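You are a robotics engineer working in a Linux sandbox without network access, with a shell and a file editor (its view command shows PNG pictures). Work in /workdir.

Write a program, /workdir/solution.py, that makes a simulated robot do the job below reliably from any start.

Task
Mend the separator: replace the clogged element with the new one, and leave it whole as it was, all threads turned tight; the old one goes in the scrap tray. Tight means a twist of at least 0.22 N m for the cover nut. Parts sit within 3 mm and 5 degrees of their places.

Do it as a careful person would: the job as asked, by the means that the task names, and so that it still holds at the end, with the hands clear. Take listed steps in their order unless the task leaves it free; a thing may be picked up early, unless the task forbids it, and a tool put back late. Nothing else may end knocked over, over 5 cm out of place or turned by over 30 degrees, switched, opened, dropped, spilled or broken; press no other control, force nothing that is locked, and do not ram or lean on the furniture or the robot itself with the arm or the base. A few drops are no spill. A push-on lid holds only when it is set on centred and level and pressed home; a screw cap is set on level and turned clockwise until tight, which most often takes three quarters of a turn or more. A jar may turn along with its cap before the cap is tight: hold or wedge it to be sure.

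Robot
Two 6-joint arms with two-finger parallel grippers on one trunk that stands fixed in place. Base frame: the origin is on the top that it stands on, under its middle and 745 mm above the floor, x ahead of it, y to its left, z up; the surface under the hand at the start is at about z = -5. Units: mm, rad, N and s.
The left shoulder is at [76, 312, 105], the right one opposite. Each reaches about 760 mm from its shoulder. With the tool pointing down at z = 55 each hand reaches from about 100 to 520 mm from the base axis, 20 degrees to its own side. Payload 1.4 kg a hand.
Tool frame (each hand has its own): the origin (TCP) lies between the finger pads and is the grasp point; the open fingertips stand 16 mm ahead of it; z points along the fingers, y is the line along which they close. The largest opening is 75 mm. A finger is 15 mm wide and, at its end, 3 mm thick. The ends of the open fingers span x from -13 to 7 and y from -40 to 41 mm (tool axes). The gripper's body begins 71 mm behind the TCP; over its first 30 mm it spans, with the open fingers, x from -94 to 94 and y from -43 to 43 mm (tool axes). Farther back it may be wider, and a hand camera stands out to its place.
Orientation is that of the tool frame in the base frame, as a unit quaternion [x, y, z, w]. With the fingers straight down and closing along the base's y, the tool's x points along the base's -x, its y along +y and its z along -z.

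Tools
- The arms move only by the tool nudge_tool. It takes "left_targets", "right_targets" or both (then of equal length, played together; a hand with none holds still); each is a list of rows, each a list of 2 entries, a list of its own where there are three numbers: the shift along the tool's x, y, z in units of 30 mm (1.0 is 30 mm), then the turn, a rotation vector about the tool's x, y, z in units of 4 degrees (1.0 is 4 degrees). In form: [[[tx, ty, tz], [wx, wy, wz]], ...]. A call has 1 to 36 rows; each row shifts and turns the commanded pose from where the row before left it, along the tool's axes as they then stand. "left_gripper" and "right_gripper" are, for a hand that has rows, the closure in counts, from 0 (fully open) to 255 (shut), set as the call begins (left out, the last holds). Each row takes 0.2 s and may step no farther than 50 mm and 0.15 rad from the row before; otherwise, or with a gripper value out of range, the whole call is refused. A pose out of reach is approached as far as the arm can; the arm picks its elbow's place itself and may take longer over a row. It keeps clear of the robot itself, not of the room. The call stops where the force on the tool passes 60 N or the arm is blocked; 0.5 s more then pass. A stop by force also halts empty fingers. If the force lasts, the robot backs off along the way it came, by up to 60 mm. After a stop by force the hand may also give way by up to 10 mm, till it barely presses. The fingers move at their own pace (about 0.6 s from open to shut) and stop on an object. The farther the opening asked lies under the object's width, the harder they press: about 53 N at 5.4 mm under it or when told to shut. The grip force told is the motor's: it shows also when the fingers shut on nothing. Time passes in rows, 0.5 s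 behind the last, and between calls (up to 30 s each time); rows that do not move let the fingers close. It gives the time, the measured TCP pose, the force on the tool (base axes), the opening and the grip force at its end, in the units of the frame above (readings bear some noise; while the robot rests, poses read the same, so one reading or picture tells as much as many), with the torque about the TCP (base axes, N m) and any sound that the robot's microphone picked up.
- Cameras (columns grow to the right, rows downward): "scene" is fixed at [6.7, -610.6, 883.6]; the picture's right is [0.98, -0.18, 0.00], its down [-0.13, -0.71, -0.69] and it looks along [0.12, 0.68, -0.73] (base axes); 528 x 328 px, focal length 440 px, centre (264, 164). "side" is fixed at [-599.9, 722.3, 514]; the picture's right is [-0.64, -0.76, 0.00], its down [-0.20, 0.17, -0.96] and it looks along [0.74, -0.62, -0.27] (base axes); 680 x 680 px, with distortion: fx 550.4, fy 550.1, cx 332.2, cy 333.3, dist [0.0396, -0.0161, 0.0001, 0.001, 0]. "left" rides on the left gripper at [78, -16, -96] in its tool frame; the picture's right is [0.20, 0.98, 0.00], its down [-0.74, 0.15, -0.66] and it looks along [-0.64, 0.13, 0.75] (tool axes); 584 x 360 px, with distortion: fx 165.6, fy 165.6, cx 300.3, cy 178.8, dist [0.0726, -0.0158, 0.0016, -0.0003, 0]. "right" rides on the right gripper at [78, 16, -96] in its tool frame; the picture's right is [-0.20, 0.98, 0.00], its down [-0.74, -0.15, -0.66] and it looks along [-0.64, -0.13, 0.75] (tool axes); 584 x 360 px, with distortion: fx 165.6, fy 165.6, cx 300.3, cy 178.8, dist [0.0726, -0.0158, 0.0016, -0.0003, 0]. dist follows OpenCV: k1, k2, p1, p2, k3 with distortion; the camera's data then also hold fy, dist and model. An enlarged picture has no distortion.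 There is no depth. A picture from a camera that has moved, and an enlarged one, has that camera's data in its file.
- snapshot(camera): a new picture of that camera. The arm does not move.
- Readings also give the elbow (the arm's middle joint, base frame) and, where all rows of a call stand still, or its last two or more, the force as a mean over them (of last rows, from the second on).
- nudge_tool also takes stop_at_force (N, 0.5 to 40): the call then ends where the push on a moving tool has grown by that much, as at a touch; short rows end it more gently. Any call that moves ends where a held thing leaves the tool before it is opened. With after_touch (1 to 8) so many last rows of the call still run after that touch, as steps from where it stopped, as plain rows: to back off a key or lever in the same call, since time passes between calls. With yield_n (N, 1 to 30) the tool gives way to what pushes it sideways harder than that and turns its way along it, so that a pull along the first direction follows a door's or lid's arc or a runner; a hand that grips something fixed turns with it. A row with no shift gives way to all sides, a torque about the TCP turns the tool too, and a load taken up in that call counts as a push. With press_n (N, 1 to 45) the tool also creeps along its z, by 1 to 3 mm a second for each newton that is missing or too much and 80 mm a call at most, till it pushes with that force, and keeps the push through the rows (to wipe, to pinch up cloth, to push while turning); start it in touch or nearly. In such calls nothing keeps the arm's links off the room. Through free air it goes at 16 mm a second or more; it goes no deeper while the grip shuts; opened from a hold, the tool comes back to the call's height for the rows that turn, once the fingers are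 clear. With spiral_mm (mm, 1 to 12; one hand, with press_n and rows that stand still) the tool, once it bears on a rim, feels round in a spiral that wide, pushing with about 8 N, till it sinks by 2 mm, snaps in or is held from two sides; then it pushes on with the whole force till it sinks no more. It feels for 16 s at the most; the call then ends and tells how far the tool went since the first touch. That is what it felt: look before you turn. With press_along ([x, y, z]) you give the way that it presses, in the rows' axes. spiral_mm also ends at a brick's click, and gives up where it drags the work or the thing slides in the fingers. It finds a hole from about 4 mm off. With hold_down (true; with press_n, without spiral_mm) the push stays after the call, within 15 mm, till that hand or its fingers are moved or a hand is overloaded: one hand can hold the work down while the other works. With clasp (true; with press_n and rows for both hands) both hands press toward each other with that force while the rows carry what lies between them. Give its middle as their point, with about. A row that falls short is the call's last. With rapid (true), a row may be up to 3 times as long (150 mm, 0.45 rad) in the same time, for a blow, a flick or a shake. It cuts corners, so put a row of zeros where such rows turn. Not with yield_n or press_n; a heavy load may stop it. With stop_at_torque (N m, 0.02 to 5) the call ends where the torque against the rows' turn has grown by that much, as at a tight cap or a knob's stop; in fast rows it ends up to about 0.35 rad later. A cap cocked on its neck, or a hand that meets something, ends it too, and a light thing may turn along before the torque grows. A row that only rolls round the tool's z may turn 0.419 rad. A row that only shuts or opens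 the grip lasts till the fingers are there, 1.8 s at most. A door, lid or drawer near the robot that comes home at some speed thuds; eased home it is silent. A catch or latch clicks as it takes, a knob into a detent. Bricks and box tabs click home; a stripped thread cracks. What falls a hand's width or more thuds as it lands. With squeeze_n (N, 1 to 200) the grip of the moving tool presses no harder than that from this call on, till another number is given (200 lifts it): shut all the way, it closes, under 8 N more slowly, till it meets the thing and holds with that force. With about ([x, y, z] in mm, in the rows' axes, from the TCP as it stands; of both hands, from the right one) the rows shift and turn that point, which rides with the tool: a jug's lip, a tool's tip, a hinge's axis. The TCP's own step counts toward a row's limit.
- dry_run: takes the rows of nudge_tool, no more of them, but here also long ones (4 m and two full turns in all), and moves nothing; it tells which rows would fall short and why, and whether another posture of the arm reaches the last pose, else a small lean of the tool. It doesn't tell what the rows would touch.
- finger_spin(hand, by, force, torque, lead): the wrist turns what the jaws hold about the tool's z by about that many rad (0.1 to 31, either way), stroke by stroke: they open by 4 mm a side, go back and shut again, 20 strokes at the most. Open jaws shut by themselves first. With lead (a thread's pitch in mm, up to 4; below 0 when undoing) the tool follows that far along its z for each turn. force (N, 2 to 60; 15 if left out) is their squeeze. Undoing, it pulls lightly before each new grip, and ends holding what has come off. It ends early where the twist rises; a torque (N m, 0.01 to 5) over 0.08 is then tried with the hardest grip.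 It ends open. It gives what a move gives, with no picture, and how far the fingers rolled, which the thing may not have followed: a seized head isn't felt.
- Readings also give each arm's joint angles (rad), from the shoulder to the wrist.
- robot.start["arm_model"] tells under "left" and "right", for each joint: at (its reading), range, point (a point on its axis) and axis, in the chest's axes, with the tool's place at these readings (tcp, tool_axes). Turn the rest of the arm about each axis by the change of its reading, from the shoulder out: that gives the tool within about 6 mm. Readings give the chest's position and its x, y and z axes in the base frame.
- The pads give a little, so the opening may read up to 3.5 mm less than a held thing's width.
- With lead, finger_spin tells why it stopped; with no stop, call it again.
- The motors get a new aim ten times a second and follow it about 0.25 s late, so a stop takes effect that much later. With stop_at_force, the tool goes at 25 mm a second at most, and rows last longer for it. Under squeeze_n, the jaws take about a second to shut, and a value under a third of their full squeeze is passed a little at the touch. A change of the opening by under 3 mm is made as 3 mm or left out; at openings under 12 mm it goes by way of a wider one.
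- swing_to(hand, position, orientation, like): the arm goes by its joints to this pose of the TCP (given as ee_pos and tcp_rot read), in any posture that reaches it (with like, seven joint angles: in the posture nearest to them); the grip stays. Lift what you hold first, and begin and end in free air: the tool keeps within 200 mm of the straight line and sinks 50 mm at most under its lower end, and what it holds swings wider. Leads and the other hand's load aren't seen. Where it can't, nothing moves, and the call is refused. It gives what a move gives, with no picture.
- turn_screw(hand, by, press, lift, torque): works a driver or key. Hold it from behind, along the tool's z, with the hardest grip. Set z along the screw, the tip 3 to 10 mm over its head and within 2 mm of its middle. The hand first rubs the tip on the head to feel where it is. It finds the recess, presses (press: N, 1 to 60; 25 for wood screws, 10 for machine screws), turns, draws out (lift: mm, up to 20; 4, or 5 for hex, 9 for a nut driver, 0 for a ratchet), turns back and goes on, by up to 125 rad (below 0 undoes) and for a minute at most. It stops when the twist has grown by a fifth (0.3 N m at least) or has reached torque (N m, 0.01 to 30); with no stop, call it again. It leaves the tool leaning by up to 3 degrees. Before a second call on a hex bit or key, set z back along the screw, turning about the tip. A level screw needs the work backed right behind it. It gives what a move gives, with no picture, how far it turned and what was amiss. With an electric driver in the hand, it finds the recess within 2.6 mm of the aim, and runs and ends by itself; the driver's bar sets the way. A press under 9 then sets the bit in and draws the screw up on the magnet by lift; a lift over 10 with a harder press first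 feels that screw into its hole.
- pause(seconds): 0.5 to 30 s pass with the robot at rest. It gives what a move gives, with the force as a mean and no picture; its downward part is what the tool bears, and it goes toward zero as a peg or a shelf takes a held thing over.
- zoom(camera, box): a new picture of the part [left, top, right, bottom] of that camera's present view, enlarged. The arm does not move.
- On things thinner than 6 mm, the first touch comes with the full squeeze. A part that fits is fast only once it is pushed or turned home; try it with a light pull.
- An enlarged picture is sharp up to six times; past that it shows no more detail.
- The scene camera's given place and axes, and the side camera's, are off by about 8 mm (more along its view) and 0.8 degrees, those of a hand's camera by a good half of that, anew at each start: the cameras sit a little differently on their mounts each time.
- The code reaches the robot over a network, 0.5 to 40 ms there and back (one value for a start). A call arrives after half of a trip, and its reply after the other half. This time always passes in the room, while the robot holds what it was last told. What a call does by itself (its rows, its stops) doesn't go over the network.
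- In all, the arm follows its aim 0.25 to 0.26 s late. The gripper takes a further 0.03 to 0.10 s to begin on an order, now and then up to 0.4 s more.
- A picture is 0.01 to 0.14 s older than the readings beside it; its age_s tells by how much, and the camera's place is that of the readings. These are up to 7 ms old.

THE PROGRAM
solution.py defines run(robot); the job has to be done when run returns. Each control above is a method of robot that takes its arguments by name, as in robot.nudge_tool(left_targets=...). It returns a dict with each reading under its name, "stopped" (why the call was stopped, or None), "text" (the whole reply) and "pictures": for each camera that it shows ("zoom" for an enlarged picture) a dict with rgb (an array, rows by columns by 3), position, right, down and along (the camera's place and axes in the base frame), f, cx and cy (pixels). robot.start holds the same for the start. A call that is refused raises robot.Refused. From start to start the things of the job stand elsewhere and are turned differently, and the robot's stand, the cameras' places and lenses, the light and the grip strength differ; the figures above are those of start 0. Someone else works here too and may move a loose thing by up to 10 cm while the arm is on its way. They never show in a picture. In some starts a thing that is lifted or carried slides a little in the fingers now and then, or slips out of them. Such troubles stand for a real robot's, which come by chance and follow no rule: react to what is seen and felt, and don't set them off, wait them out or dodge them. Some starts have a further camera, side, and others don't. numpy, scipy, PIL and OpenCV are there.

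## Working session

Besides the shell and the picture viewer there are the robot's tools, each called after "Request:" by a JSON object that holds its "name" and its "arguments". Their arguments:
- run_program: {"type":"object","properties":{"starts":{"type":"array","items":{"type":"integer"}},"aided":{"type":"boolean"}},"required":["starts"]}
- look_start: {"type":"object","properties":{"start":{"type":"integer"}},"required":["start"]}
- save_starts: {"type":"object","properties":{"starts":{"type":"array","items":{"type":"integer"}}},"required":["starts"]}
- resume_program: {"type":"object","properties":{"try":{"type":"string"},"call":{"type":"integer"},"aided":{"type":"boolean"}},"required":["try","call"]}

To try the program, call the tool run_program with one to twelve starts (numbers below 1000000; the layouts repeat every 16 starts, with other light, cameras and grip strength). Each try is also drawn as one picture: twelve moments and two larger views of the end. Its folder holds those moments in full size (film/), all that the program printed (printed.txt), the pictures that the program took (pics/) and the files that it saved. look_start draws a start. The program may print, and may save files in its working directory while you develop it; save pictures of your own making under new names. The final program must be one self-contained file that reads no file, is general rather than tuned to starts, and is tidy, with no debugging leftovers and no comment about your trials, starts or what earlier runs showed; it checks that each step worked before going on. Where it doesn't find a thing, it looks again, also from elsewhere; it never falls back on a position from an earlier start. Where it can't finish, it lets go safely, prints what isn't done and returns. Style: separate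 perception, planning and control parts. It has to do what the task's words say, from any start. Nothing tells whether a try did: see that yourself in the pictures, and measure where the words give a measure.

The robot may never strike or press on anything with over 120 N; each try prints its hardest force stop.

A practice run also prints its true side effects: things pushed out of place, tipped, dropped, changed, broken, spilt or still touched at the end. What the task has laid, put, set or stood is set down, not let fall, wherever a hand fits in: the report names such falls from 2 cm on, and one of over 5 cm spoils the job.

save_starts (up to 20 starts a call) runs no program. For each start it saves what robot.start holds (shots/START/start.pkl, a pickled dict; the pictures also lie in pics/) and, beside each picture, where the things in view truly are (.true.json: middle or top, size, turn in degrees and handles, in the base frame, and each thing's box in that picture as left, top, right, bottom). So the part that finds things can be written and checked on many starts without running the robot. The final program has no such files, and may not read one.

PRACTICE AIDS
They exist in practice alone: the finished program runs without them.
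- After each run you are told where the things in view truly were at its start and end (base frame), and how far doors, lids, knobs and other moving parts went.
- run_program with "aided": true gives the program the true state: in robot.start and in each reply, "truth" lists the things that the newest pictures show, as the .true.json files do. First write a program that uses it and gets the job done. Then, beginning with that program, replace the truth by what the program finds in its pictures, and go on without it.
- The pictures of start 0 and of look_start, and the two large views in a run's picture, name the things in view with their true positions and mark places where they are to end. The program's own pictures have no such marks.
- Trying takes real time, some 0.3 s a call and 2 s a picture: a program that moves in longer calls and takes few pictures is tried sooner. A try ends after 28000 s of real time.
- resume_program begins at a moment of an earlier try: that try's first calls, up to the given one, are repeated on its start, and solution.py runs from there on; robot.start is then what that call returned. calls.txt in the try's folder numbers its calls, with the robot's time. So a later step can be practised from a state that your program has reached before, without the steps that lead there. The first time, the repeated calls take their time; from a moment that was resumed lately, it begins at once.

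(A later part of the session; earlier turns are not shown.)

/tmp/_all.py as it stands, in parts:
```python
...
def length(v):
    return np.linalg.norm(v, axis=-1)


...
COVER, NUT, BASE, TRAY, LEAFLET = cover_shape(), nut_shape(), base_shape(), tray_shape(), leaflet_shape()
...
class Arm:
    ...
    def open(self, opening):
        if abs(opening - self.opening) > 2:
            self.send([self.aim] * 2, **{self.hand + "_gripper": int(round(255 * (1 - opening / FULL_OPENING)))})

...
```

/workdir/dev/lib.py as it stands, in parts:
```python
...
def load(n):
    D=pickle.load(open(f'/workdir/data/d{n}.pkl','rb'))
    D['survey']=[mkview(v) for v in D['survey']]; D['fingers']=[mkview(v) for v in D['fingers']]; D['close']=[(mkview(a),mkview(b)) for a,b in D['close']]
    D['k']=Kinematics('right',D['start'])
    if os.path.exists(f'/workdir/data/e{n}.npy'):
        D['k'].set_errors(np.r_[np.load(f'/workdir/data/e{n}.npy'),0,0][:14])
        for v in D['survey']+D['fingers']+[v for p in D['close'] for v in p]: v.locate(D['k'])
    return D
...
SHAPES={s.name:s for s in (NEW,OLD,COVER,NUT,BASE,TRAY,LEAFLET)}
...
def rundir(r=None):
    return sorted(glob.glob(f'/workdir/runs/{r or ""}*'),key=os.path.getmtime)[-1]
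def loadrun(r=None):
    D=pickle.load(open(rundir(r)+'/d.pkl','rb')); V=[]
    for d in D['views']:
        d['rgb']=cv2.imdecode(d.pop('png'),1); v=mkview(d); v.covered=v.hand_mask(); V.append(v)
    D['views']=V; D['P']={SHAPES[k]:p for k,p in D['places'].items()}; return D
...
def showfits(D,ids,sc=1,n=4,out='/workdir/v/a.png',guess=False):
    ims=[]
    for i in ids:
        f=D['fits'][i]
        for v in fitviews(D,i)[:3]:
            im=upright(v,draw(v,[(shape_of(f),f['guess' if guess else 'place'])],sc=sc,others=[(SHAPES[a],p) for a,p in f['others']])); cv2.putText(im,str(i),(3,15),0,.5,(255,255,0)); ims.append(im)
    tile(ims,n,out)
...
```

Request:
{"name": "run_program", "arguments": {"starts": [101,103,104,105,106,108,109,110,111,112,115], "aided": true}}

```text
start 101: the program ran to its end; ended at 951 s after 613 calls; force stops 0; side effects: none; picture: runs/022_start101/film.png
truly, at the start (base frame, mm): new element middle [63.0, -151.0, 41.0], turned -11.0 degrees; filter cover middle [178.0, 53.0, 99.0], turned -86.0 degrees; cover nut middle [178.0, 53.0, 168.0], turned 97.0 degrees; clogged element middle [178.0, 53.0, 84.0], turned -86.0 degrees; scrap top [223.0, -185.0, 4.0], turned -86.0 degrees; scrap tray middle [223.0, -185.0, 17.0], turned -86.0 degrees; leaflet middle [391.0, 144.0, 133.0], turned -87.0 degrees; click torque wrench handle middle [813.0, -318.0, 295.0], turned to -0.0 degrees (shut 0.0, open 8.0)
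truly, at the end (base frame, mm): new element middle [178.0, 53.0, 84.0], turned 7.0 degrees; filter cover middle [178.0, 53.0, 99.0], turned -146.0 degrees; cover nut middle [178.0, 53.0, 167.0], turned -136.0 degrees; clogged element middle [222.0, -184.0, 45.0], turned 168.0 degrees; scrap top [223.0, -185.0, 4.0], turned -86.0 degrees; leaflet middle [391.0, 144.0, 133.0], turned -87.0 degrees; scrap tray middle [223.0, -185.0, 17.0], turned -86.0 degrees
truly, parts that move: click torque wrench handle turns from 0 (shut) to 8 (open) degrees: -0 at the start, -0 to -0 on the way, -0 at the end; torque wrench head turns from -1 (shut) to 4 (open) degrees: 0 at the start, 0 to 0 on the way, 0 at the end
The separator is mended.

start 103: the program ran to its end; ended at 967 s after 739 calls; force stops 0; side effects: none; picture: runs/022_start103/film.png
truly, at the start (base frame, mm): new element middle [49.0, -132.0, 39.0], turned -135.0 degrees; filter cover middle [198.0, 85.0, 97.0], turned -95.0 degrees; cover nut middle [198.0, 85.0, 168.0], turned -155.0 degrees; clogged element middle [198.0, 85.0, 82.0], turned -95.0 degrees; scrap top [206.0, -156.0, 2.0], turned -95.0 degrees; leaflet middle [434.0, 96.0, 131.0], turned -93.0 degrees; scrap tray middle [206.0, -156.0, 16.0], turned -95.0 degrees; click torque wrench handle middle [767.0, -380.0, 293.0], turned to -0.0 degrees (shut 0.0, open 8.0)
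truly, at the end (base frame, mm): new element middle [198.0, 85.0, 82.0], turned -117.0 degrees; filter cover middle [198.0, 86.0, 97.0], turned -88.0 degrees; cover nut middle [198.0, 85.0, 165.0], turned -74.0 degrees; clogged element middle [208.0, -151.0, 43.0], turned -87.0 degrees; scrap top [206.0, -156.0, 2.0], turned -95.0 degrees; leaflet middle [434.0, 96.0, 131.0], turned -93.0 degrees; scrap tray middle [206.0, -156.0, 16.0], turned -95.0 degrees
truly, parts that move: click torque wrench handle turns from 0 (shut) to 8 (open) degrees: -0 at the start, -0 to -0 on the way, -0 at the end; torque wrench head turns from -1 (shut) to 4 (open) degrees: 0 at the start, 0 to 0 on the way, 0 at the end
The separator is mended.

start 104: the program ran to its end; ended at 1182 s after 731 calls; force stops 0; side effects: none; picture: runs/022_start104/film.png
truly, at the start (base frame, mm): new element middle [46.0, -148.0, 37.0], turned 124.0 degrees; filter cover middle [178.0, -41.0, 95.0], turned -78.0 degrees; cover nut middle [178.0, -41.0, 165.0], turned 56.0 degrees; clogged element middle [178.0, -41.0, 80.0], turned -78.0 degrees; scrap top [255.0, -270.0, 0.0], turned -78.0 degrees; scrap tray middle [255.0, -270.0, 14.0], turned -78.0 degrees; leaflet middle [452.0, 132.0, 129.0], turned -70.0 degrees
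truly, at the end (base frame, mm): new element middle [177.0, -42.0, 80.0], turned 133.0 degrees; filter cover middle [177.0, -41.0, 95.0], turned -79.0 degrees; cover nut middle [178.0, -41.0, 163.0], turned -144.0 degrees; clogged element middle [260.0, -269.0, 41.0], turned -169.0 degrees; scrap top [255.0, -270.0, 0.0], turned -78.0 degrees; scrap tray middle [255.0, -270.0, 14.0], turned -78.0 degrees; leaflet middle [452.0, 132.0, 129.0], turned -70.0 degrees
truly, parts that move: click torque wrench handle turns from 0 (shut) to 8 (open) degrees: -0 at the start, -0 to -0 on the way, -0 at the end; torque wrench head turns from -1 (shut) to 4 (open) degrees: 0 at the start, 0 to 0 on the way, 0 at the end
Setback: the cover nut is not where it should be
Setback: the cover nut is not where it should be
Setback: the cover nut is not where it should be
The separator is mended.

start 105: the program ran to its end; ended at 929 s after 613 calls; force stops 0; side effects: none; picture: runs/022_start105/film.png
truly, at the start (base frame, mm): new element middle [57.0, -117.0, 37.0], turned 80.0 degrees; filter cover middle [180.0, 40.0, 95.0], turned -81.0 degrees; cover nut middle [180.0, 40.0, 164.0], turned -85.0 degrees; clogged element middle [180.0, 40.0, 80.0], turned -81.0 degrees; scrap top [248.0, -192.0, 0.0], turned -81.0 degrees; scrap tray middle [248.0, -192.0, 13.0], turned -81.0 degrees; leaflet middle [446.0, 131.0, 128.0], turned -68.0 degrees
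truly, at the end (base frame, mm): new element middle [180.0, 41.0, 80.0], turned 7.0 degrees; filter cover middle [181.0, 41.0, 95.0], turned -71.0 degrees; cover nut middle [180.0, 40.0, 163.0], turned -69.0 degrees; clogged element middle [252.0, -189.0, 41.0], turned -145.0 degrees; scrap top [248.0, -192.0, 0.0], turned -81.0 degrees; leaflet middle [446.0, 131.0, 128.0], turned -68.0 degrees; scrap tray middle [248.0, -192.0, 13.0], turned -81.0 degrees
truly, parts that move: click torque wrench handle turns from 0 (shut) to 8 (open) degrees: -0 at the start, -0 to -0 on the way, -0 at the end; torque wrench head turns from -1 (shut) to 4 (open) degrees: 0 at the start, 0 to 0 on the way, 0 at the end
The separator is mended.

start 106: the program ran to its end; ended at 1064 s after 649 calls; force stops 0; side effects: none; picture: runs/022_start106/film.png
truly, at the start (base frame, mm): new element middle [68.0, -134.0, 39.0], turned -18.0 degrees; filter cover middle [145.0, 131.0, 97.0], turned -82.0 degrees; cover nut middle [145.0, 131.0, 165.0], turned -82.0 degrees; clogged element middle [145.0, 131.0, 82.0], turned -82.0 degrees; scrap top [210.0, -103.0, 2.0], turned -82.0 degrees; leaflet middle [367.0, 373.0, 130.0], turned -76.0 degrees; scrap tray middle [210.0, -103.0, 15.0], turned -82.0 degrees
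truly, at the end (base frame, mm): new element middle [145.0, 131.0, 82.0], turned 17.0 degrees; filter cover middle [145.0, 130.0, 97.0], turned -61.0 degrees; cover nut middle [145.0, 131.0, 165.0], turned -44.0 degrees; clogged element middle [212.0, -99.0, 43.0], turned -121.0 degrees; scrap top [210.0, -103.0, 2.0], turned -82.0 degrees; leaflet middle [367.0, 373.0, 130.0], turned -76.0 degrees; scrap tray middle [210.0, -103.0, 15.0], turned -82.0 degrees
truly, parts that move: click torque wrench handle turns from 0 (shut) to 8 (open) degrees: -0 at the start, -0 to -0 on the way, -0 at the end; torque wrench head turns from -1 (shut) to 4 (open) degrees: 0 at the start, 0 to 0 on the way, 0 at the end
Setback: the filter cover does not sit right
The separator is mended.

start 108: the program ran to its end; ended at 911 s after 592 calls; force stops 0; side effects: none; picture: runs/022_start108/film.png
truly, at the start (base frame, mm): new element middle [-1.0, -112.0, 37.0], turned 100.0 degrees; filter cover middle [196.0, 76.0, 95.0], turned -98.0 degrees; cover nut middle [196.0, 76.0, 166.0], turned -120.0 degrees; clogged element middle [196.0, 76.0, 80.0], turned -98.0 degrees; scrap top [194.0, -166.0, 0.0], turned -98.0 degrees; leaflet middle [468.0, 61.0, 128.0], turned -107.0 degrees; scrap tray middle [194.0, -166.0, 13.0], turned -98.0 degrees; click torque wrench handle middle [746.0, -413.0, 291.0], turned to -0.0 degrees (shut 0.0, open 8.0); torque wrench head middle [779.0, -168.0, 291.0], turned to 0.0 degrees (shut -1.0, open 4.0)
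truly, at the end (base frame, mm): new element middle [196.0, 76.0, 80.0], turned 90.0 degrees; filter cover middle [197.0, 76.0, 95.0], turned -105.0 degrees; cover nut middle [196.0, 76.0, 163.0], turned -86.0 degrees; clogged element middle [196.0, -163.0, 41.0], turned -157.0 degrees; scrap top [194.0, -166.0, 0.0], turned -98.0 degrees; leaflet middle [468.0, 61.0, 128.0], turned -107.0 degrees; scrap tray middle [194.0, -166.0, 13.0], turned -98.0 degrees
truly, parts that move: click torque wrench handle turns from 0 (shut) to 8 (open) degrees: -0 at the start, -0 to -0 on the way, -0 at the end; torque wrench head turns from -1 (shut) to 4 (open) degrees: 0 at the start, 0 to 0 on the way, 0 at the end
The separator is mended.

start 109: the program ran to its end; ended at 1120 s after 709 calls; force stops 0; side effects: none; picture: runs/022_start109/film.png
truly, at the start (base frame, mm): new element middle [25.0, -95.0, 40.0], turned 99.0 degrees; filter cover middle [166.0, -26.0, 98.0], turned -82.0 degrees; cover nut middle [166.0, -26.0, 168.0], turned -111.0 degrees; clogged element middle [166.0, -26.0, 83.0], turned -82.0 degrees; scrap top [231.0, -258.0, 3.0], turned -82.0 degrees; scrap tray middle [231.0, -258.0, 17.0], turned -82.0 degrees; leaflet middle [428.0, 103.0, 132.0], turned -86.0 degrees
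truly, at the end (base frame, mm): new element middle [166.0, -25.0, 83.0], turned 87.0 degrees; filter cover middle [166.0, -25.0, 98.0], turned -90.0 degrees; cover nut middle [166.0, -26.0, 166.0], turned -110.0 degrees; clogged element middle [236.0, -258.0, 44.0], turned -179.0 degrees; scrap top [231.0, -258.0, 3.0], turned -82.0 degrees; leaflet middle [428.0, 103.0, 132.0], turned -86.0 degrees; scrap tray middle [231.0, -258.0, 17.0], turned -82.0 degrees
truly, parts that move: click torque wrench handle turns from 0 (shut) to 8 (open) degrees: -0 at the start, -0 to -0 on the way, -0 at the end; torque wrench head turns from -1 (shut) to 4 (open) degrees: 0 at the start, 0 to 0 on the way, 0 at the end
Setback: the fingers missed the filter cover
The separator is mended.

start 110: the program ran to its end; ended at 1283 s after 787 calls; force stops 0; side effects: none; picture: runs/022_start110/film.png
truly, at the start (base frame, mm): new element middle [94.0, -60.0, 35.0], turned -64.0 degrees; filter cover middle [189.0, 184.0, 93.0], turned -88.0 degrees; cover nut middle [189.0, 184.0, 162.0], turned 2.0 degrees; clogged element middle [189.0, 184.0, 78.0], turned -88.0 degrees; scrap top [227.0, -55.0, -2.0], turned -88.0 degrees; leaflet middle [428.0, 388.0, 127.0], turned -76.0 degrees; scrap tray middle [227.0, -55.0, 12.0], turned -88.0 degrees
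truly, at the end (base frame, mm): new element middle [189.0, 184.0, 78.0], turned -131.0 degrees; filter cover middle [189.0, 184.0, 93.0], turned -74.0 degrees; cover nut middle [189.0, 184.0, 161.0], turned -116.0 degrees; clogged element middle [228.0, -52.0, 39.0], turned -99.0 degrees; scrap top [227.0, -55.0, -2.0], turned -88.0 degrees; scrap tray middle [227.0, -55.0, 12.0], turned -88.0 degrees; leaflet middle [428.0, 388.0, 127.0], turned -76.0 degrees
truly, parts that move: click torque wrench handle turns from 0 (shut) to 8 (open) degrees: -0 at the start, -0 to -0 on the way, -0 at the end; torque wrench head turns from -1 (shut) to 4 (open) degrees: 0 at the start, 0 to 0 on the way, 0 at the end
Setback: the filter cover is not where it should be
The separator is mended.

start 111: the program ran to its end; ended at 1258 s after 729 calls; force stops 0; side effects: none; picture: runs/022_start111/film.png
truly, at the start (base frame, mm): new element middle [65.0, -135.0, 32.0], turned 126.0 degrees; filter cover middle [180.0, -66.0, 90.0], turned -89.0 degrees; cover nut middle [180.0, -66.0, 158.0], turned -89.0 degrees; clogged element middle [180.0, -66.0, 75.0], turned -89.0 degrees; scrap top [214.0, -306.0, -5.0], turned -89.0 degrees; scrap tray middle [214.0, -306.0, 8.0], turned -89.0 degrees; leaflet middle [383.0, 168.0, 123.0], turned -92.0 degrees; torque wrench head middle [793.0, -219.0, 286.0], turned to 0.0 degrees (shut -1.0, open 4.0)
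truly, at the end (base frame, mm): new element middle [180.0, -67.0, 75.0], turned 142.0 degrees; filter cover middle [180.0, -67.0, 90.0], turned -82.0 degrees; cover nut middle [180.0, -66.0, 158.0], turned -74.0 degrees; clogged element middle [218.0, -306.0, 36.0], turned 160.0 degrees; scrap top [214.0, -306.0, -5.0], turned -89.0 degrees; scrap tray middle [214.0, -306.0, 8.0], turned -89.0 degrees; leaflet middle [383.0, 168.0, 123.0], turned -92.0 degrees
truly, parts that move: torque wrench head turns from -1 (shut) to 4 (open) degrees: 0 at the start, 0 to 0 on the way, 0 at the end; click torque wrench handle turns from 0 (shut) to 8 (open) degrees: -0 at the start, -0 to -0 on the way, -0 at the end
Setback: stopped in row 1 (right hand): the held thing left the tool; the commanded pose is now the measured one
Setback: the filter cover does not sit right
The separator is mended.

start 112: the program ran to its end; ended at 991 s after 669 calls; force stops 0; side effects: none; picture: runs/022_start112/film.png
truly, at the start (base frame, mm): new element middle [28.0, -112.0, 36.0], turned 161.0 degrees; filter cover middle [127.0, 111.0, 94.0], turned -83.0 degrees; cover nut middle [127.0, 111.0, 164.0], turned -174.0 degrees; clogged element middle [127.0, 111.0, 79.0], turned -83.0 degrees; scrap top [187.0, -123.0, -1.0], turned -83.0 degrees; scrap tray middle [187.0, -123.0, 12.0], turned -83.0 degrees; leaflet middle [394.0, 237.0, 127.0], turned -68.0 degrees; click torque wrench handle middle [783.0, -220.0, 290.0], turned to -0.0 degrees (shut 0.0, open 8.0)
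truly, at the end (base frame, mm): new element middle [127.0, 112.0, 79.0], turned -172.0 degrees; filter cover middle [127.0, 112.0, 94.0], turned -54.0 degrees; cover nut middle [127.0, 111.0, 162.0], turned -130.0 degrees; clogged element middle [190.0, -119.0, 40.0], turned -147.0 degrees; scrap top [187.0, -123.0, -1.0], turned -83.0 degrees; leaflet middle [394.0, 237.0, 127.0], turned -68.0 degrees; scrap tray middle [187.0, -123.0, 12.0], turned -83.0 degrees
truly, parts that move: click torque wrench handle turns from 0 (shut) to 8 (open) degrees: -0 at the start, -0 to -0 on the way, -0 at the end; torque wrench head turns from -1 (shut) to 4 (open) degrees: 0 at the start, 0 to 0 on the way, 0 at the end
The separator is mended.

start 115: the program ran to its end; ended at 995 s after 619 calls; force stops 0; side effects: none; picture: runs/022_start115/film.png
truly, at the start (base frame, mm): new element middle [51.0, -136.0, 35.0], turned 173.0 degrees; filter cover middle [191.0, 119.0, 93.0], turned -94.0 degrees; cover nut middle [191.0, 119.0, 161.0], turned -94.0 degrees; clogged element middle [191.0, 119.0, 78.0], turned -94.0 degrees; scrap top [204.0, -122.0, -2.0], turned -94.0 degrees; leaflet middle [433.0, 275.0, 127.0], turned -94.0 degrees; scrap tray middle [204.0, -122.0, 12.0], turned -94.0 degrees; click torque wrench handle middle [772.0, -332.0, 289.0], turned to -0.0 degrees (shut 0.0, open 8.0)
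truly, at the end (base frame, mm): new element middle [191.0, 120.0, 78.0], turned -169.0 degrees; filter cover middle [190.0, 120.0, 93.0], turned -85.0 degrees; cover nut middle [191.0, 119.0, 161.0], turned -55.0 degrees; clogged element middle [178.0, -111.0, 39.0], turned -116.0 degrees; scrap top [204.0, -122.0, -2.0], turned -94.0 degrees; leaflet middle [433.0, 275.0, 127.0], turned -94.0 degrees; scrap tray middle [204.0, -122.0, 12.0], turned -94.0 degrees
truly, parts that move: click torque wrench handle turns from 0 (shut) to 8 (open) degrees: -0 at the start, -0 to -0 on the way, -0 at the end; torque wrench head turns from -1 (shut) to 4 (open) degrees: 0 at the start, 0 to 0 on the way, 0 at the end
The separator is mended.
```

```bash
cd /workdir; for n in 101 103 104 105 106 108 109 110 111 112 115; do echo "== $n $(grep rss runs/022_start$n/note.txt)"; grep -E -B3 "TROUBLE" runs/022_start$n/note.txt | grep -v "^--" | grep -v -E "separat|torque|STOP" | grep -B2 TROUBLE| cut -c1-150; done
```

```text
== 101 rss 424 cpu 101.997037473
== 103 rss 415 cpu 112.094098511
== 104 rss 424 cpu 175.190178791
91 cover n r [ 244.3 -162.6   -1.7] [-0.  0.] d [ 1.2 -1.2 -1.3] s0.07 53.8 607.3
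92 cover n r [ 247.8 -170.3   -2.5] [ 0. -0.] d [ 4.7 -8.9 -2.1] s0.11 53.8 607.3
TROUBLE the cover nut is not where it should be call 384 ['work', 'perform', 'perform', 'move', 'take', 'check', 'sight']
--
121 cover n r [ 233.1 -169.6    8.7] [33.  28.9] d [-1.8  2.2  0.3] s0.25 53.8 685.7
122 cover n r [ 232.7 -169.3    9. ] [33.8 28.1] d [-2.2  2.5  0.6] s0.26 53.8 685.7
TROUBLE the cover nut is not where it should be call 412 ['work', 'perform', 'perform', 'move', 'take', 'check', 'sight']
--
151 cover n r [ 233.8 -171.5    9. ] [33.3 28.5] d [-0.8  0.5  0.1] s0.27 54.6 764.5
152 cover n r [ 230.5 -170.2   12.8] [34.1 27.6] d [-4.1  1.8  3.9] s0.27 54.6 764.5
TROUBLE the cover nut is not where it should be call 443 ['work', 'perform', 'perform', 'move', 'take', 'check', 'sight']
== 105 rss 424 cpu 103.058779283
== 106 rss 416 cpu 136.167771242
TRUE filter cover [145. 131. 123.] [145. 131. 101.] tilt 2 638.9
93 filter  r [-0.3 -0.1 46.9] [-0. -0.] d [-0.2 -3.9 -0.3] s0.36 60.0 638.9
TROUBLE the filter cover does not sit right call 405 ['<module>', 'run', 'run', 'work', 'perform', 'perform', 'move']
== 108 rss 424 cpu 99.409263667
== 109 rss 424 cpu 147.402350773
37 filter  r [ 0.3  0.6 42.8] [ 0. -0.] d [ 0.3  0.6 -0.2] s0.40 60.0 386.2
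39 filter  r [ 0.1  0.5 38.9] [ 0. -0.] d [-0.2 -0.2 -3.8] s0.47 60.0 388.1
TROUBLE the fingers missed the filter cover call 157 ['run', 'work', 'perform', 'perform', 'move', 'take', 'grasp']
== 110 rss 416 cpu 152.898751321
79 filter  r [ 215.6 -161.7    0.6] [-0.  0.] d [-3.8  4.9  1.2] s0.05 59.7 668.1
80 filter  r [ 210.8 -164.     3.2] [-0.  0.] d [-8.6  2.6  3.8] s0.10 59.7 668.1
TROUBLE the filter cover is not where it should be call 397 ['work', 'perform', 'perform', 'move', 'take', 'check', 'sight']
== 111 rss 415 cpu 180.677799698
47 clogged r [-0.1 -0.3 42.2] [ 0. -0.] d [-0.1 -0.3 -0.8] s0.61 75.1 460.3
49 clogged r [ 0.1  0.5 42.7] [ 0. -0.] d [0.2 0.7 0.5] s0.57 75.1 462.3
TROUBLE stopped in row 1 (right hand): the held thing left the tool; the commanded pose is now the measured one call 227 ['take', 'lift', 'glide', 'fo
TRUE filter cover [179. -66. 115.] [180. -66.  94.] tilt 2 796.9
147 filter  r [ 1.   1.5 46.7] [ 0. -0.] d [-1.3 -2.9  0.3] s0.47 59.9 796.9
TROUBLE the filter cover does not sit right call 454 ['<module>', 'run', 'run', 'work', 'perform', 'perform', 'move']
== 112 rss 415 cpu 103.892014758
== 115 rss 415 cpu 102.258187439
```

```bash
cd /workdir && grep -E "TRUE cover nut|RECOVER|STEP" runs/022_start104/note.txt | cut -c1-120; sed -n '/^92 cover/,/^122 cover/p' runs/022_start104/note.txt | grep "cover n" | cut -c1-100; sed -n '/^152 cover/,$p' runs/022_start104/note.txt | grep "cover n" | head -50| grep -E "rrr" | cut -c1-100;  cd dev; python - <<'E'
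from lib import *
D=loadrun('022_start104'); showfits(D,[92,93,94,121],n=4)
E
```

```text
TRUE cover nut None [178. -41. 165.] tilt 0 15.0
STEP park cover nut
TRUE cover nut [ 416. -203.   54.] [ 422. -203.    8.] tilt 0 375.3
STEP park filter cover
STEP bring home clogged element
STEP bring home new element
STEP bring home filter cover
STEP bring home cover nut
RECOVER
STEP bring home cover nut
RECOVER
STEP bring home cover nut
RECOVER
STEP bring home cover nut
STEP tighten cover nut
92 cover n r [ 247.8 -170.3   -2.5] [ 0. -0.] d [ 4.7 -8.9 -2.1] s0.11 53.8 607.3
TROUBLE the cover nut is not where it should be call 384 ['work', 'perform', 'perform', 'move', 'tak
93 cover n rrr [ 241.8 -157.3   -2.9] [0. 0.] d [-1.3  3.1 -2.9] s0.17 74.6 628.6
94 cover n rrr [ 234.9 -171.8    8.4] [28.9 33. ] d [ 0.9  0.4 -1.6] s0.28 74.6 628.6
95 cover n rrr [ 250.1 -176.7   19.1] [-30.9  48.2] d [-0.6  1.9 -0.9] s0.18 74.6 628.6
96 cover n rrr [ 237.  -160.9   23.2] [0. 0.] d [ 0.9  0.4 -0.4] s0.13 74.6 628.6
97 cover n r [ 234.9 -171.9    8.3] [28.4 31.9] d [ 0.1 -0.2 -0.1] s0.39 74.6 628.6
98 cover n r [ 235.1 -170.2    7.1] [28.7 33.2] d [ 0.3  1.6 -1.3] s0.58 74.6 628.6
99 cover n r [ 236.5 -171.     9.2] [29.2 32.8] d [1.6 0.8 0.7] s0.16 74.6 628.6
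100 cover n r [ 251.2 -179.4   18.5] [-30.7  48.4] d [ 1.1 -2.7 -0.6] s0.14 74.6 628.6
101 cover n r [ 249.9 -177.2   18.4] [-31.1  48.1] d [-0.2 -0.5 -0.8] s0.23 74.6 628.6
102 cover n r [ 250.2 -177.1   19.2] [-30.9  48.2] d [ 0.1 -0.4  0.1] s0.24 74.6 628.6
103 cover n r [ 242.6 -158.    -2.6] [-0. -0.] d [ 0.8 -0.7  0.4] s0.15 74.6 628.6
104 cover n r [ 243.1 -156.9   -1.3] [ 0.2 -0.1] d [1.3 0.4 1.6] s0.20 74.6 628.6
105 cover n r [ 241.7 -158.1   -3.8] [ 0.2 -0.1] d [-0.2 -0.8 -0.9] s0.21 74.6 628.6
106 cover n r [ 241.3 -164.8   25.1] [ 0.2 -0.3] d [ 4.3 -3.9  1.9] s0.10 74.6 628.6
107 cover n r [ 235.3 -161.5   21.9] [-0.1 -0.1] d [-1.7 -0.6 -1.3] s0.13 74.6 628.6
108 cover n r [ 235.5 -158.2   20.9] [0.2 0.2] d [-1.5  2.7 -2.3] s0.15 74.6 628.6
STEP bring home cover nut
121 cover n r [ 233.1 -169.6    8.7] [33.  28.9] d [-1.8  2.2  0.3] s0.25 53.8 685.7
122 cover n r [ 232.7 -169.3    9. ] [33.8 28.1] d [-2.2  2.5  0.6] s0.26 53.8 685.7
153 cover n rrr [ 245.4 -158.7    0.6] [0. 0.] d [0.8 0.4 0.6] s0.17 74.9 788.0
154 cover n rrr [ 235.1 -167.9    4.2] [28.6 33.3] d [ 4.6 -0.9 -5.8] s0.27 74.9 788.0
155 cover n rrr [ 228.8 -153.9   20.2] [ 50.7 -26.8] d [1.  0.1 0.2] s0.15 74.9 788.0
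156 cover n rrr [ 245.9 -167.1   23.9] [0. 0.] d [ 0.3 -0.   0.3] s0.13 74.9 788.0
```

View /workdir/v/a.png

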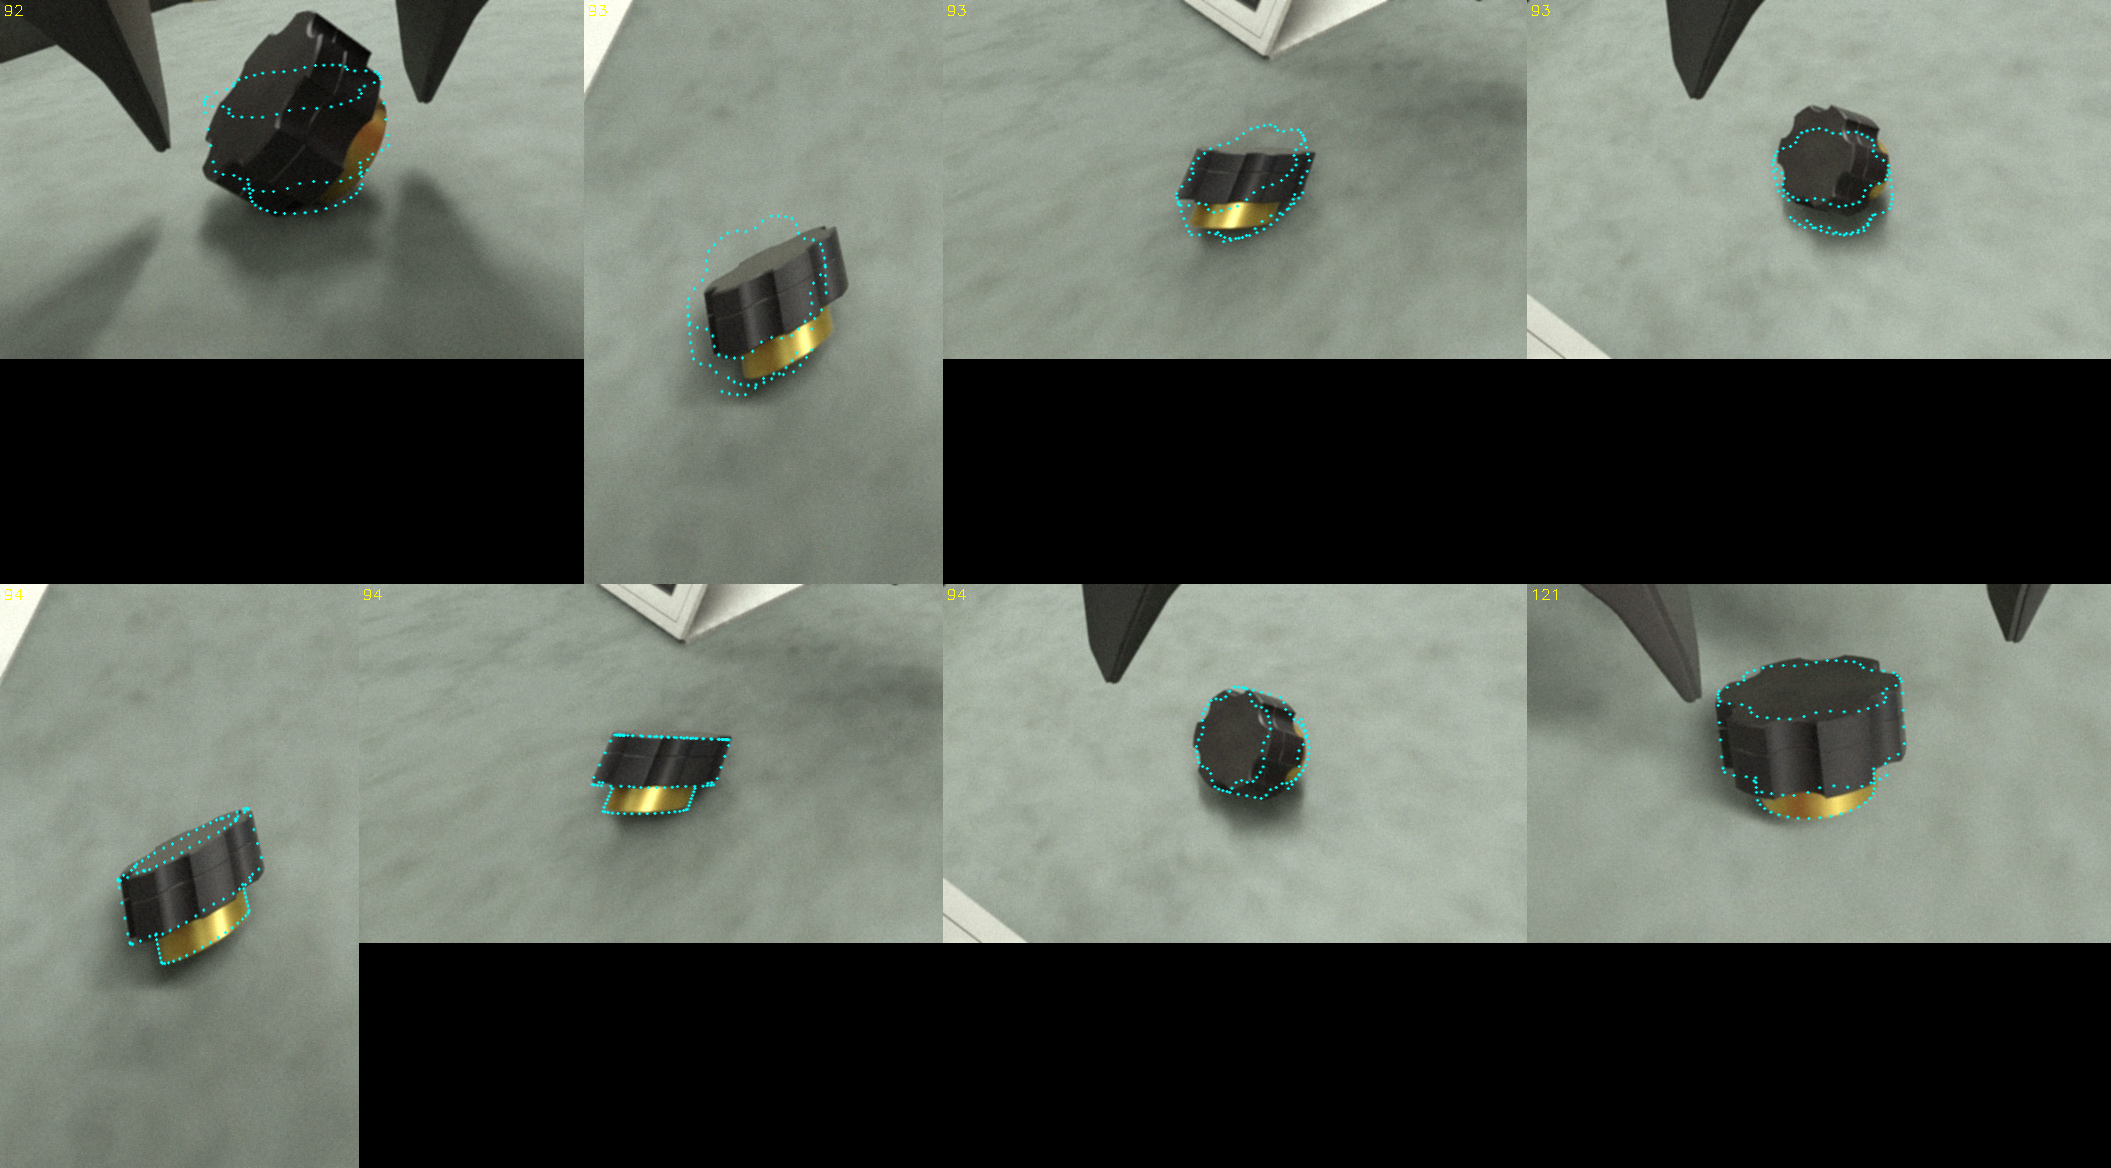

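```bash
cd /workdir/dev; cat >> lib.py <<'E'
def raw(r):
    D=pickle.load(open(rundir(r)+'/d.pkl','rb')); D['P']={SHAPES[k]:p for k,p in D['places'].items()}; return D
def track(D,name,t0=0,t1=1e9,eps=1.5):
    last=None; rows=[(l['r']['clock'],l['call'],l['r'].get('truth'),l['who']) for l in D['log']]+[(D['log'][v['log']]['r']['clock']+.01,'view',v['truth'],[]) for v in D['views']]
    for c,k,T,who in sorted(rows,key=lambda r:r[0]):
        T=T.get('things') if isinstance(T,dict) else T
        for t in T or []:
            if t['name']==name and t0<=c<=t1 and 'centre' in t:
                x=np.r_[t['centre'],t['tilt']]
                if last is None or length(x-last)>eps: print(c,k,x,'/'.join(who[2:5])); last=x
def showcalls(D,c0,c1):
    B=D['P'][BASE]
    for l in D['log']:
        r=l['r']
        if l['hand']=='right' and c0<=l['call']<=c1:
            T=l['target']; w=[n for n in l['who'] if n not in('send','follow')]
            print(l['call'],r['clock'],'/'.join(w[:2]),(T-B)[:3,3].round(1),'miss',(l['tool']-T)[:3,3].round(1),'F',np.round(r['right_wrist_force']),r['right_gripper_width'],(r['stopped'] or '')[:30])
E
python - <<'E'
from lib import *
D=raw('022_start104'); track(D,'cover nut',360,900); print([(D['log'][v['log']]['r']['clock'],t['tilt']) for v in D['views'] for t in v['truth'] or [] if t['name']=='cover nut' and 370<D['log'][v['log']]['r']['clock']<610]); showcalls(D,378,384)
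print('110'); D=raw('022_start110'); track(D,'filter cover',440,800)
print('111'); D=raw('022_start111'); showcalls(D,222,228); track(D,'clogged element',440,600)
print('115'); D=raw('022_start115'); track(D,'clogged element',440,1000)
print('109'); D=raw('022_start109'); showcalls(D,150,158)
E
```

```text
365.2 133 [ 416. -203.   54.    1.] sweep/travel/carry
366.2 135 [ 418. -204.   47.    1.] glide/lower/put
366.9 136 [ 419. -203.   38.    0.] glide/lower/put
367.7 137 [ 421. -202.   31.    1.] glide/lower/put
368.4 138 [ 420. -204.   21.    0.] glide/lower/put
369.1 139 [ 421. -203.   13.    1.] glide/lower/put
369.8 140 [ 420. -204.    9.    0.] glide/lower/put
370.5 141 [ 422. -202.    8.    0.] glide/lower/put
605.2 380 [ 422. -203.   13.   47.] line/settle/take
605.9 381 [ 420. -204.   13.   47.] settle/take/move
865.7 479 [ 421. -205.   16.   47.] glide/lift/take
866.4 480 [ 422. -204.   20.   47.] glide/lift/take
867.1 481 [ 422. -204.   25.   47.] glide/lift/take
868.0 482 [ 421. -205.   38.   47.] glide/lift/take
868.7 483 [ 420. -205.   47.   46.] glide/lift/take
869.4 484 [ 421. -205.   60.   46.] glide/lift/take
874.1 487 [267. -32. 230.   6.] sweep/travel/carry
875.6 488 [178. -42. 206.   0.] sweep/travel/carry
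877.1 490 [178. -41. 197.   1.] glide/mount/move
877.8 491 [177. -39. 192.   2.] glide/mount/move
878.5 492 [177. -39. 183.   4.] glide/mount/move
880.7 495 [176. -39. 185.   3.] settle/centre/enter
882.9 498 [179. -40. 186.   3.] line/settle/centre
883.6 499 [179. -39. 185.   4.] settle/centre/enter
886.7 503 [177. -39. 185.   4.] line/settle/centre
887.4 504 [177. -40. 183.   4.] settle/centre/enter
888.9 506 [177. -39. 185.   4.] settle/centre/enter
890.4 508 [177. -39. 183.   4.] glide/enter/mount
891.1 509 [177. -39. 178.   4.] glide/enter/mount
892.7 511 [177. -39. 175.   4.] glide/enter/mount
895.5 515 [178. -38. 184.   4.] glide/enter/mount
896.3 516 [178. -35. 185.   4.] line/settle/centre
898.4 519 [177. -37. 184.   4.] settle/centre/enter
899.1 520 [177. -38. 183.   5.] settle/centre/enter
900.0 521 [177. -36. 184.   4.] settle/centre/enter
[(375.3, 0), (386.7, 0), (388.3, 0), (403.3, 0), (409.8, 0), (420.6, 0), (427.0, 0), (431.1, 0), (445.8, 0), (452.9, 0), (464.9, 0), (470.9, 0), (477.6, 0), (480.7, 0), (486.8, 0), (488.6, 0), (498.1, 0), (503.4, 0), (506.1, 0), (510.9, 0), (514.3, 0), (519.3, 0), (533.4, 0), (540.3, 0), (542.5, 0), (550.8, 0), (557.3, 0), (562.7, 0), (564.2, 0), (569.2, 0), (577.3, 0), (578.5, 0), (583.4, 0), (593.7, 0), (603.4, 0), (607.3, 46)]
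378 603.4 sweep/travel [ 241.9 -160.5   68.5] miss [-6.7 -1.6 -3.8] F [7. 3. 2.] 53.8 
380 605.2 line/settle [ 241.5 -159.4   30.5] miss [-5.2 -2.3 -1.6] F [0. 0. 1.] 53.8 
381 605.9 settle/take [ 241.5 -159.4   30.5] miss [-3.4 -1.8 -3.3] F [6. 5. 1.] 53.8 
382 606.6 settle/take [ 241.5 -159.4   30.5] miss [-2.8 -1.3 -2.6] F [-3. -2. -1.] 53.8 
383 607.3 settle/take [ 241.5 -159.4   30.5] miss [-0.5 -0.2 -0.7] F [-5. -3. -2.] 53.8 
110
440.8 198 [189. 184.  93.   0.] swing/unscrew/move
489.9 237 [189. 185.  97.   0.] glide/lift/take
490.7 238 [189. 185. 101.   0.] glide/lift/take
491.4 239 [189. 185. 105.   0.] glide/lift/take
492.1 240 [189. 185. 119.   0.] glide/lift/take
493.0 241 [189. 184. 131.   0.] glide/lift/take
493.7 242 [189. 186. 144.   1.] glide/lift/take
494.4 243 [188. 184. 151.   0.] glide/lift/take
495.1 244 [188. 185. 164.   0.] glide/lift/take
495.9 245 [188. 184. 174.   0.] glide/lift/take
496.6 246 [188. 184. 185.   0.] glide/lift/take
497.3 247 [189. 184. 197.   0.] glide/lift/take
498.0 248 [189. 185. 208.   0.] glide/lift/take
498.8 249 [189. 184. 220.   0.] glide/lift/take
499.5 250 [189. 184. 232.   0.] glide/lift/take
500.2 251 [189. 184. 242.   0.] glide/lift/take
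501.5 253 [189. 186. 245.   1.] travel/carry/put
504.8 254 [403.  19. 243.   1.] sweep/travel/carry
507.0 255 [403.  18.  97.   0.] sweep/travel/carry
508.1 257 [403.  18.  91.   1.] glide/lower/put
508.9 258 [403.  17.  80.   1.] glide/lower/put
509.6 259 [403.  17.  72.   1.] glide/lower/put
510.3 260 [403.  16.  63.   0.] glide/lower/put
511.1 261 [403.  16.  55.   0.] glide/lower/put
511.8 262 [403.  16.  53.   0.] glide/lower/put
512.5 263 [405.  16.  51.   1.] glide/lower/put
514.0 265 [407.  17.  51.   2.] glide/lower/put
515.8 267 [408.  17.  50.   0.] release/let_go/put
581.2 319 [398. -70.  50.   0.] sweep/travel/tour
111
222 468.4 glide/lift [ -0.9  -1.3 113.3] miss [0.2 0.3 1.2] F [-1. -0. -3.] 57.0 
223 469.1 glide/lift [ -0.9  -1.3 117.3] miss [-0.   0.1 -0.6] F [ 2.  0. -5.] 57.0 
224 469.9 glide/lift [ -0.9  -1.4 128.7] miss [ 0.5 -0.   0. ] F [-2. -3. -6.] 57.0 
225 470.7 glide/lift [ -0.9  -1.4 140.1] miss [-0.3  0.2  1.4] F [ 0. -5. -6.] 57.0 
226 471.4 glide/lift [ -0.9  -1.4 151.6] miss [-0.4  0.4 -1.5] F [3. 2. 2.] 57.0 
227 473.2 glide/lift [ -0.9  -1.4 163. ] miss [0.1 0.8 0.9] F [1. 2. 1.] 39.2 stopped in row 1 (right hand):
228 473.9 relax/release [ -0.8  -0.6 163.9] miss [ 0.5 -0.5 -0.1] F [ 1.  1. -1.] 27.0 
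440.0 193 [180. -66.  75.   0.] sweep/travel/carry
467.6 221 [180. -67.  80.   0.] glide/lift/take
468.4 222 [180. -67.  85.   0.] glide/lift/take
469.1 223 [180. -67.  87.   0.] glide/lift/take
469.9 224 [180. -67.  99.   0.] glide/lift/take
470.7 225 [179. -67. 112.   1.] glide/lift/take
471.4 226 [180. -67. 120.   0.] glide/lift/take
473.2 227 [180. -66.  75.   0.] glide/lift/take
115
440.1 189 [191. 119.  78.   0.] settle/take/move
492.2 236 [191. 119.  83.   0.] glide/lift/take
492.9 237 [191. 118.  86.   0.] glide/lift/take
493.6 238 [190. 118.  90.   0.] glide/lift/take
494.4 239 [190. 118. 103.   0.] glide/lift/take
495.1 240 [190. 118. 113.   0.] glide/lift/take
495.8 241 [190. 118. 126.   0.] glide/lift/take
496.6 242 [190. 118. 139.   0.] glide/lift/take
497.3 243 [190. 118. 149.   0.] glide/lift/take
498.1 244 [190. 118. 160.   0.] glide/lift/take
498.9 245 [189. 117. 170.   1.] glide/lift/take
499.6 246 [189. 116. 183.   0.] glide/lift/take
500.4 247 [189. 117. 193.   0.] glide/lift/take
501.1 248 [189. 117. 204.   0.] glide/lift/take
501.8 249 [190. 118. 217.   0.] glide/lift/take
502.6 250 [189. 117. 227.   0.] glide/lift/take
506.4 252 [ 202. -121.  225.    2.] sweep/travel/carry
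508.1 253 [ 203. -121.  102.    2.] sweep/travel/carry
509.3 255 [ 203. -121.   92.    2.] glide/lower/put
510.1 256 [ 204. -121.   85.    1.] glide/lower/put
510.8 257 [ 204. -121.   77.    1.] glide/lower/put
511.6 258 [ 204. -121.   67.    2.] glide/lower/put
512.3 259 [ 204. -120.   59.    1.] glide/lower/put
513.0 260 [ 204. -122.   50.    1.] glide/lower/put
513.8 261 [ 205. -121.   43.    1.] glide/lower/put
514.5 262 [ 205. -121.   41.    1.] glide/lower/put
515.2 263 [ 206. -120.   40.    1.] glide/lower/put
516.0 264 [ 207. -118.   40.    0.] glide/lower/put
518.6 267 [ 208. -117.   39.    0.] release/let_go/put
532.5 273 [ 178. -111.   39.    0.] sweep/travel/tour
109
150 384.9 sweep/travel [ 66.8 -37.2 216.3] miss [ 0.2  1.  -0.4] F [4. 1. 4.] 60.0 
151 386.2 sweep/travel [ -2.6  -7.3 201.4] miss [-0.8  0.2 -0.4] F [3. 1. 3.] 60.0 
153 388.1 line/settle [ -2.3  -6.7 165.2] miss [-1.1  0.6  0.3] F [ 0. -0.  3.] 60.0 
155 389.4 line/settle [ -2.5  -6.8 151.3] miss [-1.   0.7 -0.1] F [2. 2. 1.] 60.0 
156 390.2 settle/take [ -2.5  -6.8 151.3] miss [-0.3  0.2 -0.2] F [-0. -1.  0.] 60.0 
157 391.9 shut/grasp [ -2.5  -6.8 151.3] miss [-0.3  0.2 -0.2] F [-1.  0. -1.] 55.9 
158 393.1 open/free_hand [ -2.5  -6.8 151.3] miss [-0.2  0.3  0.2] F [ 0.  0. -1.] 74.8 
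```

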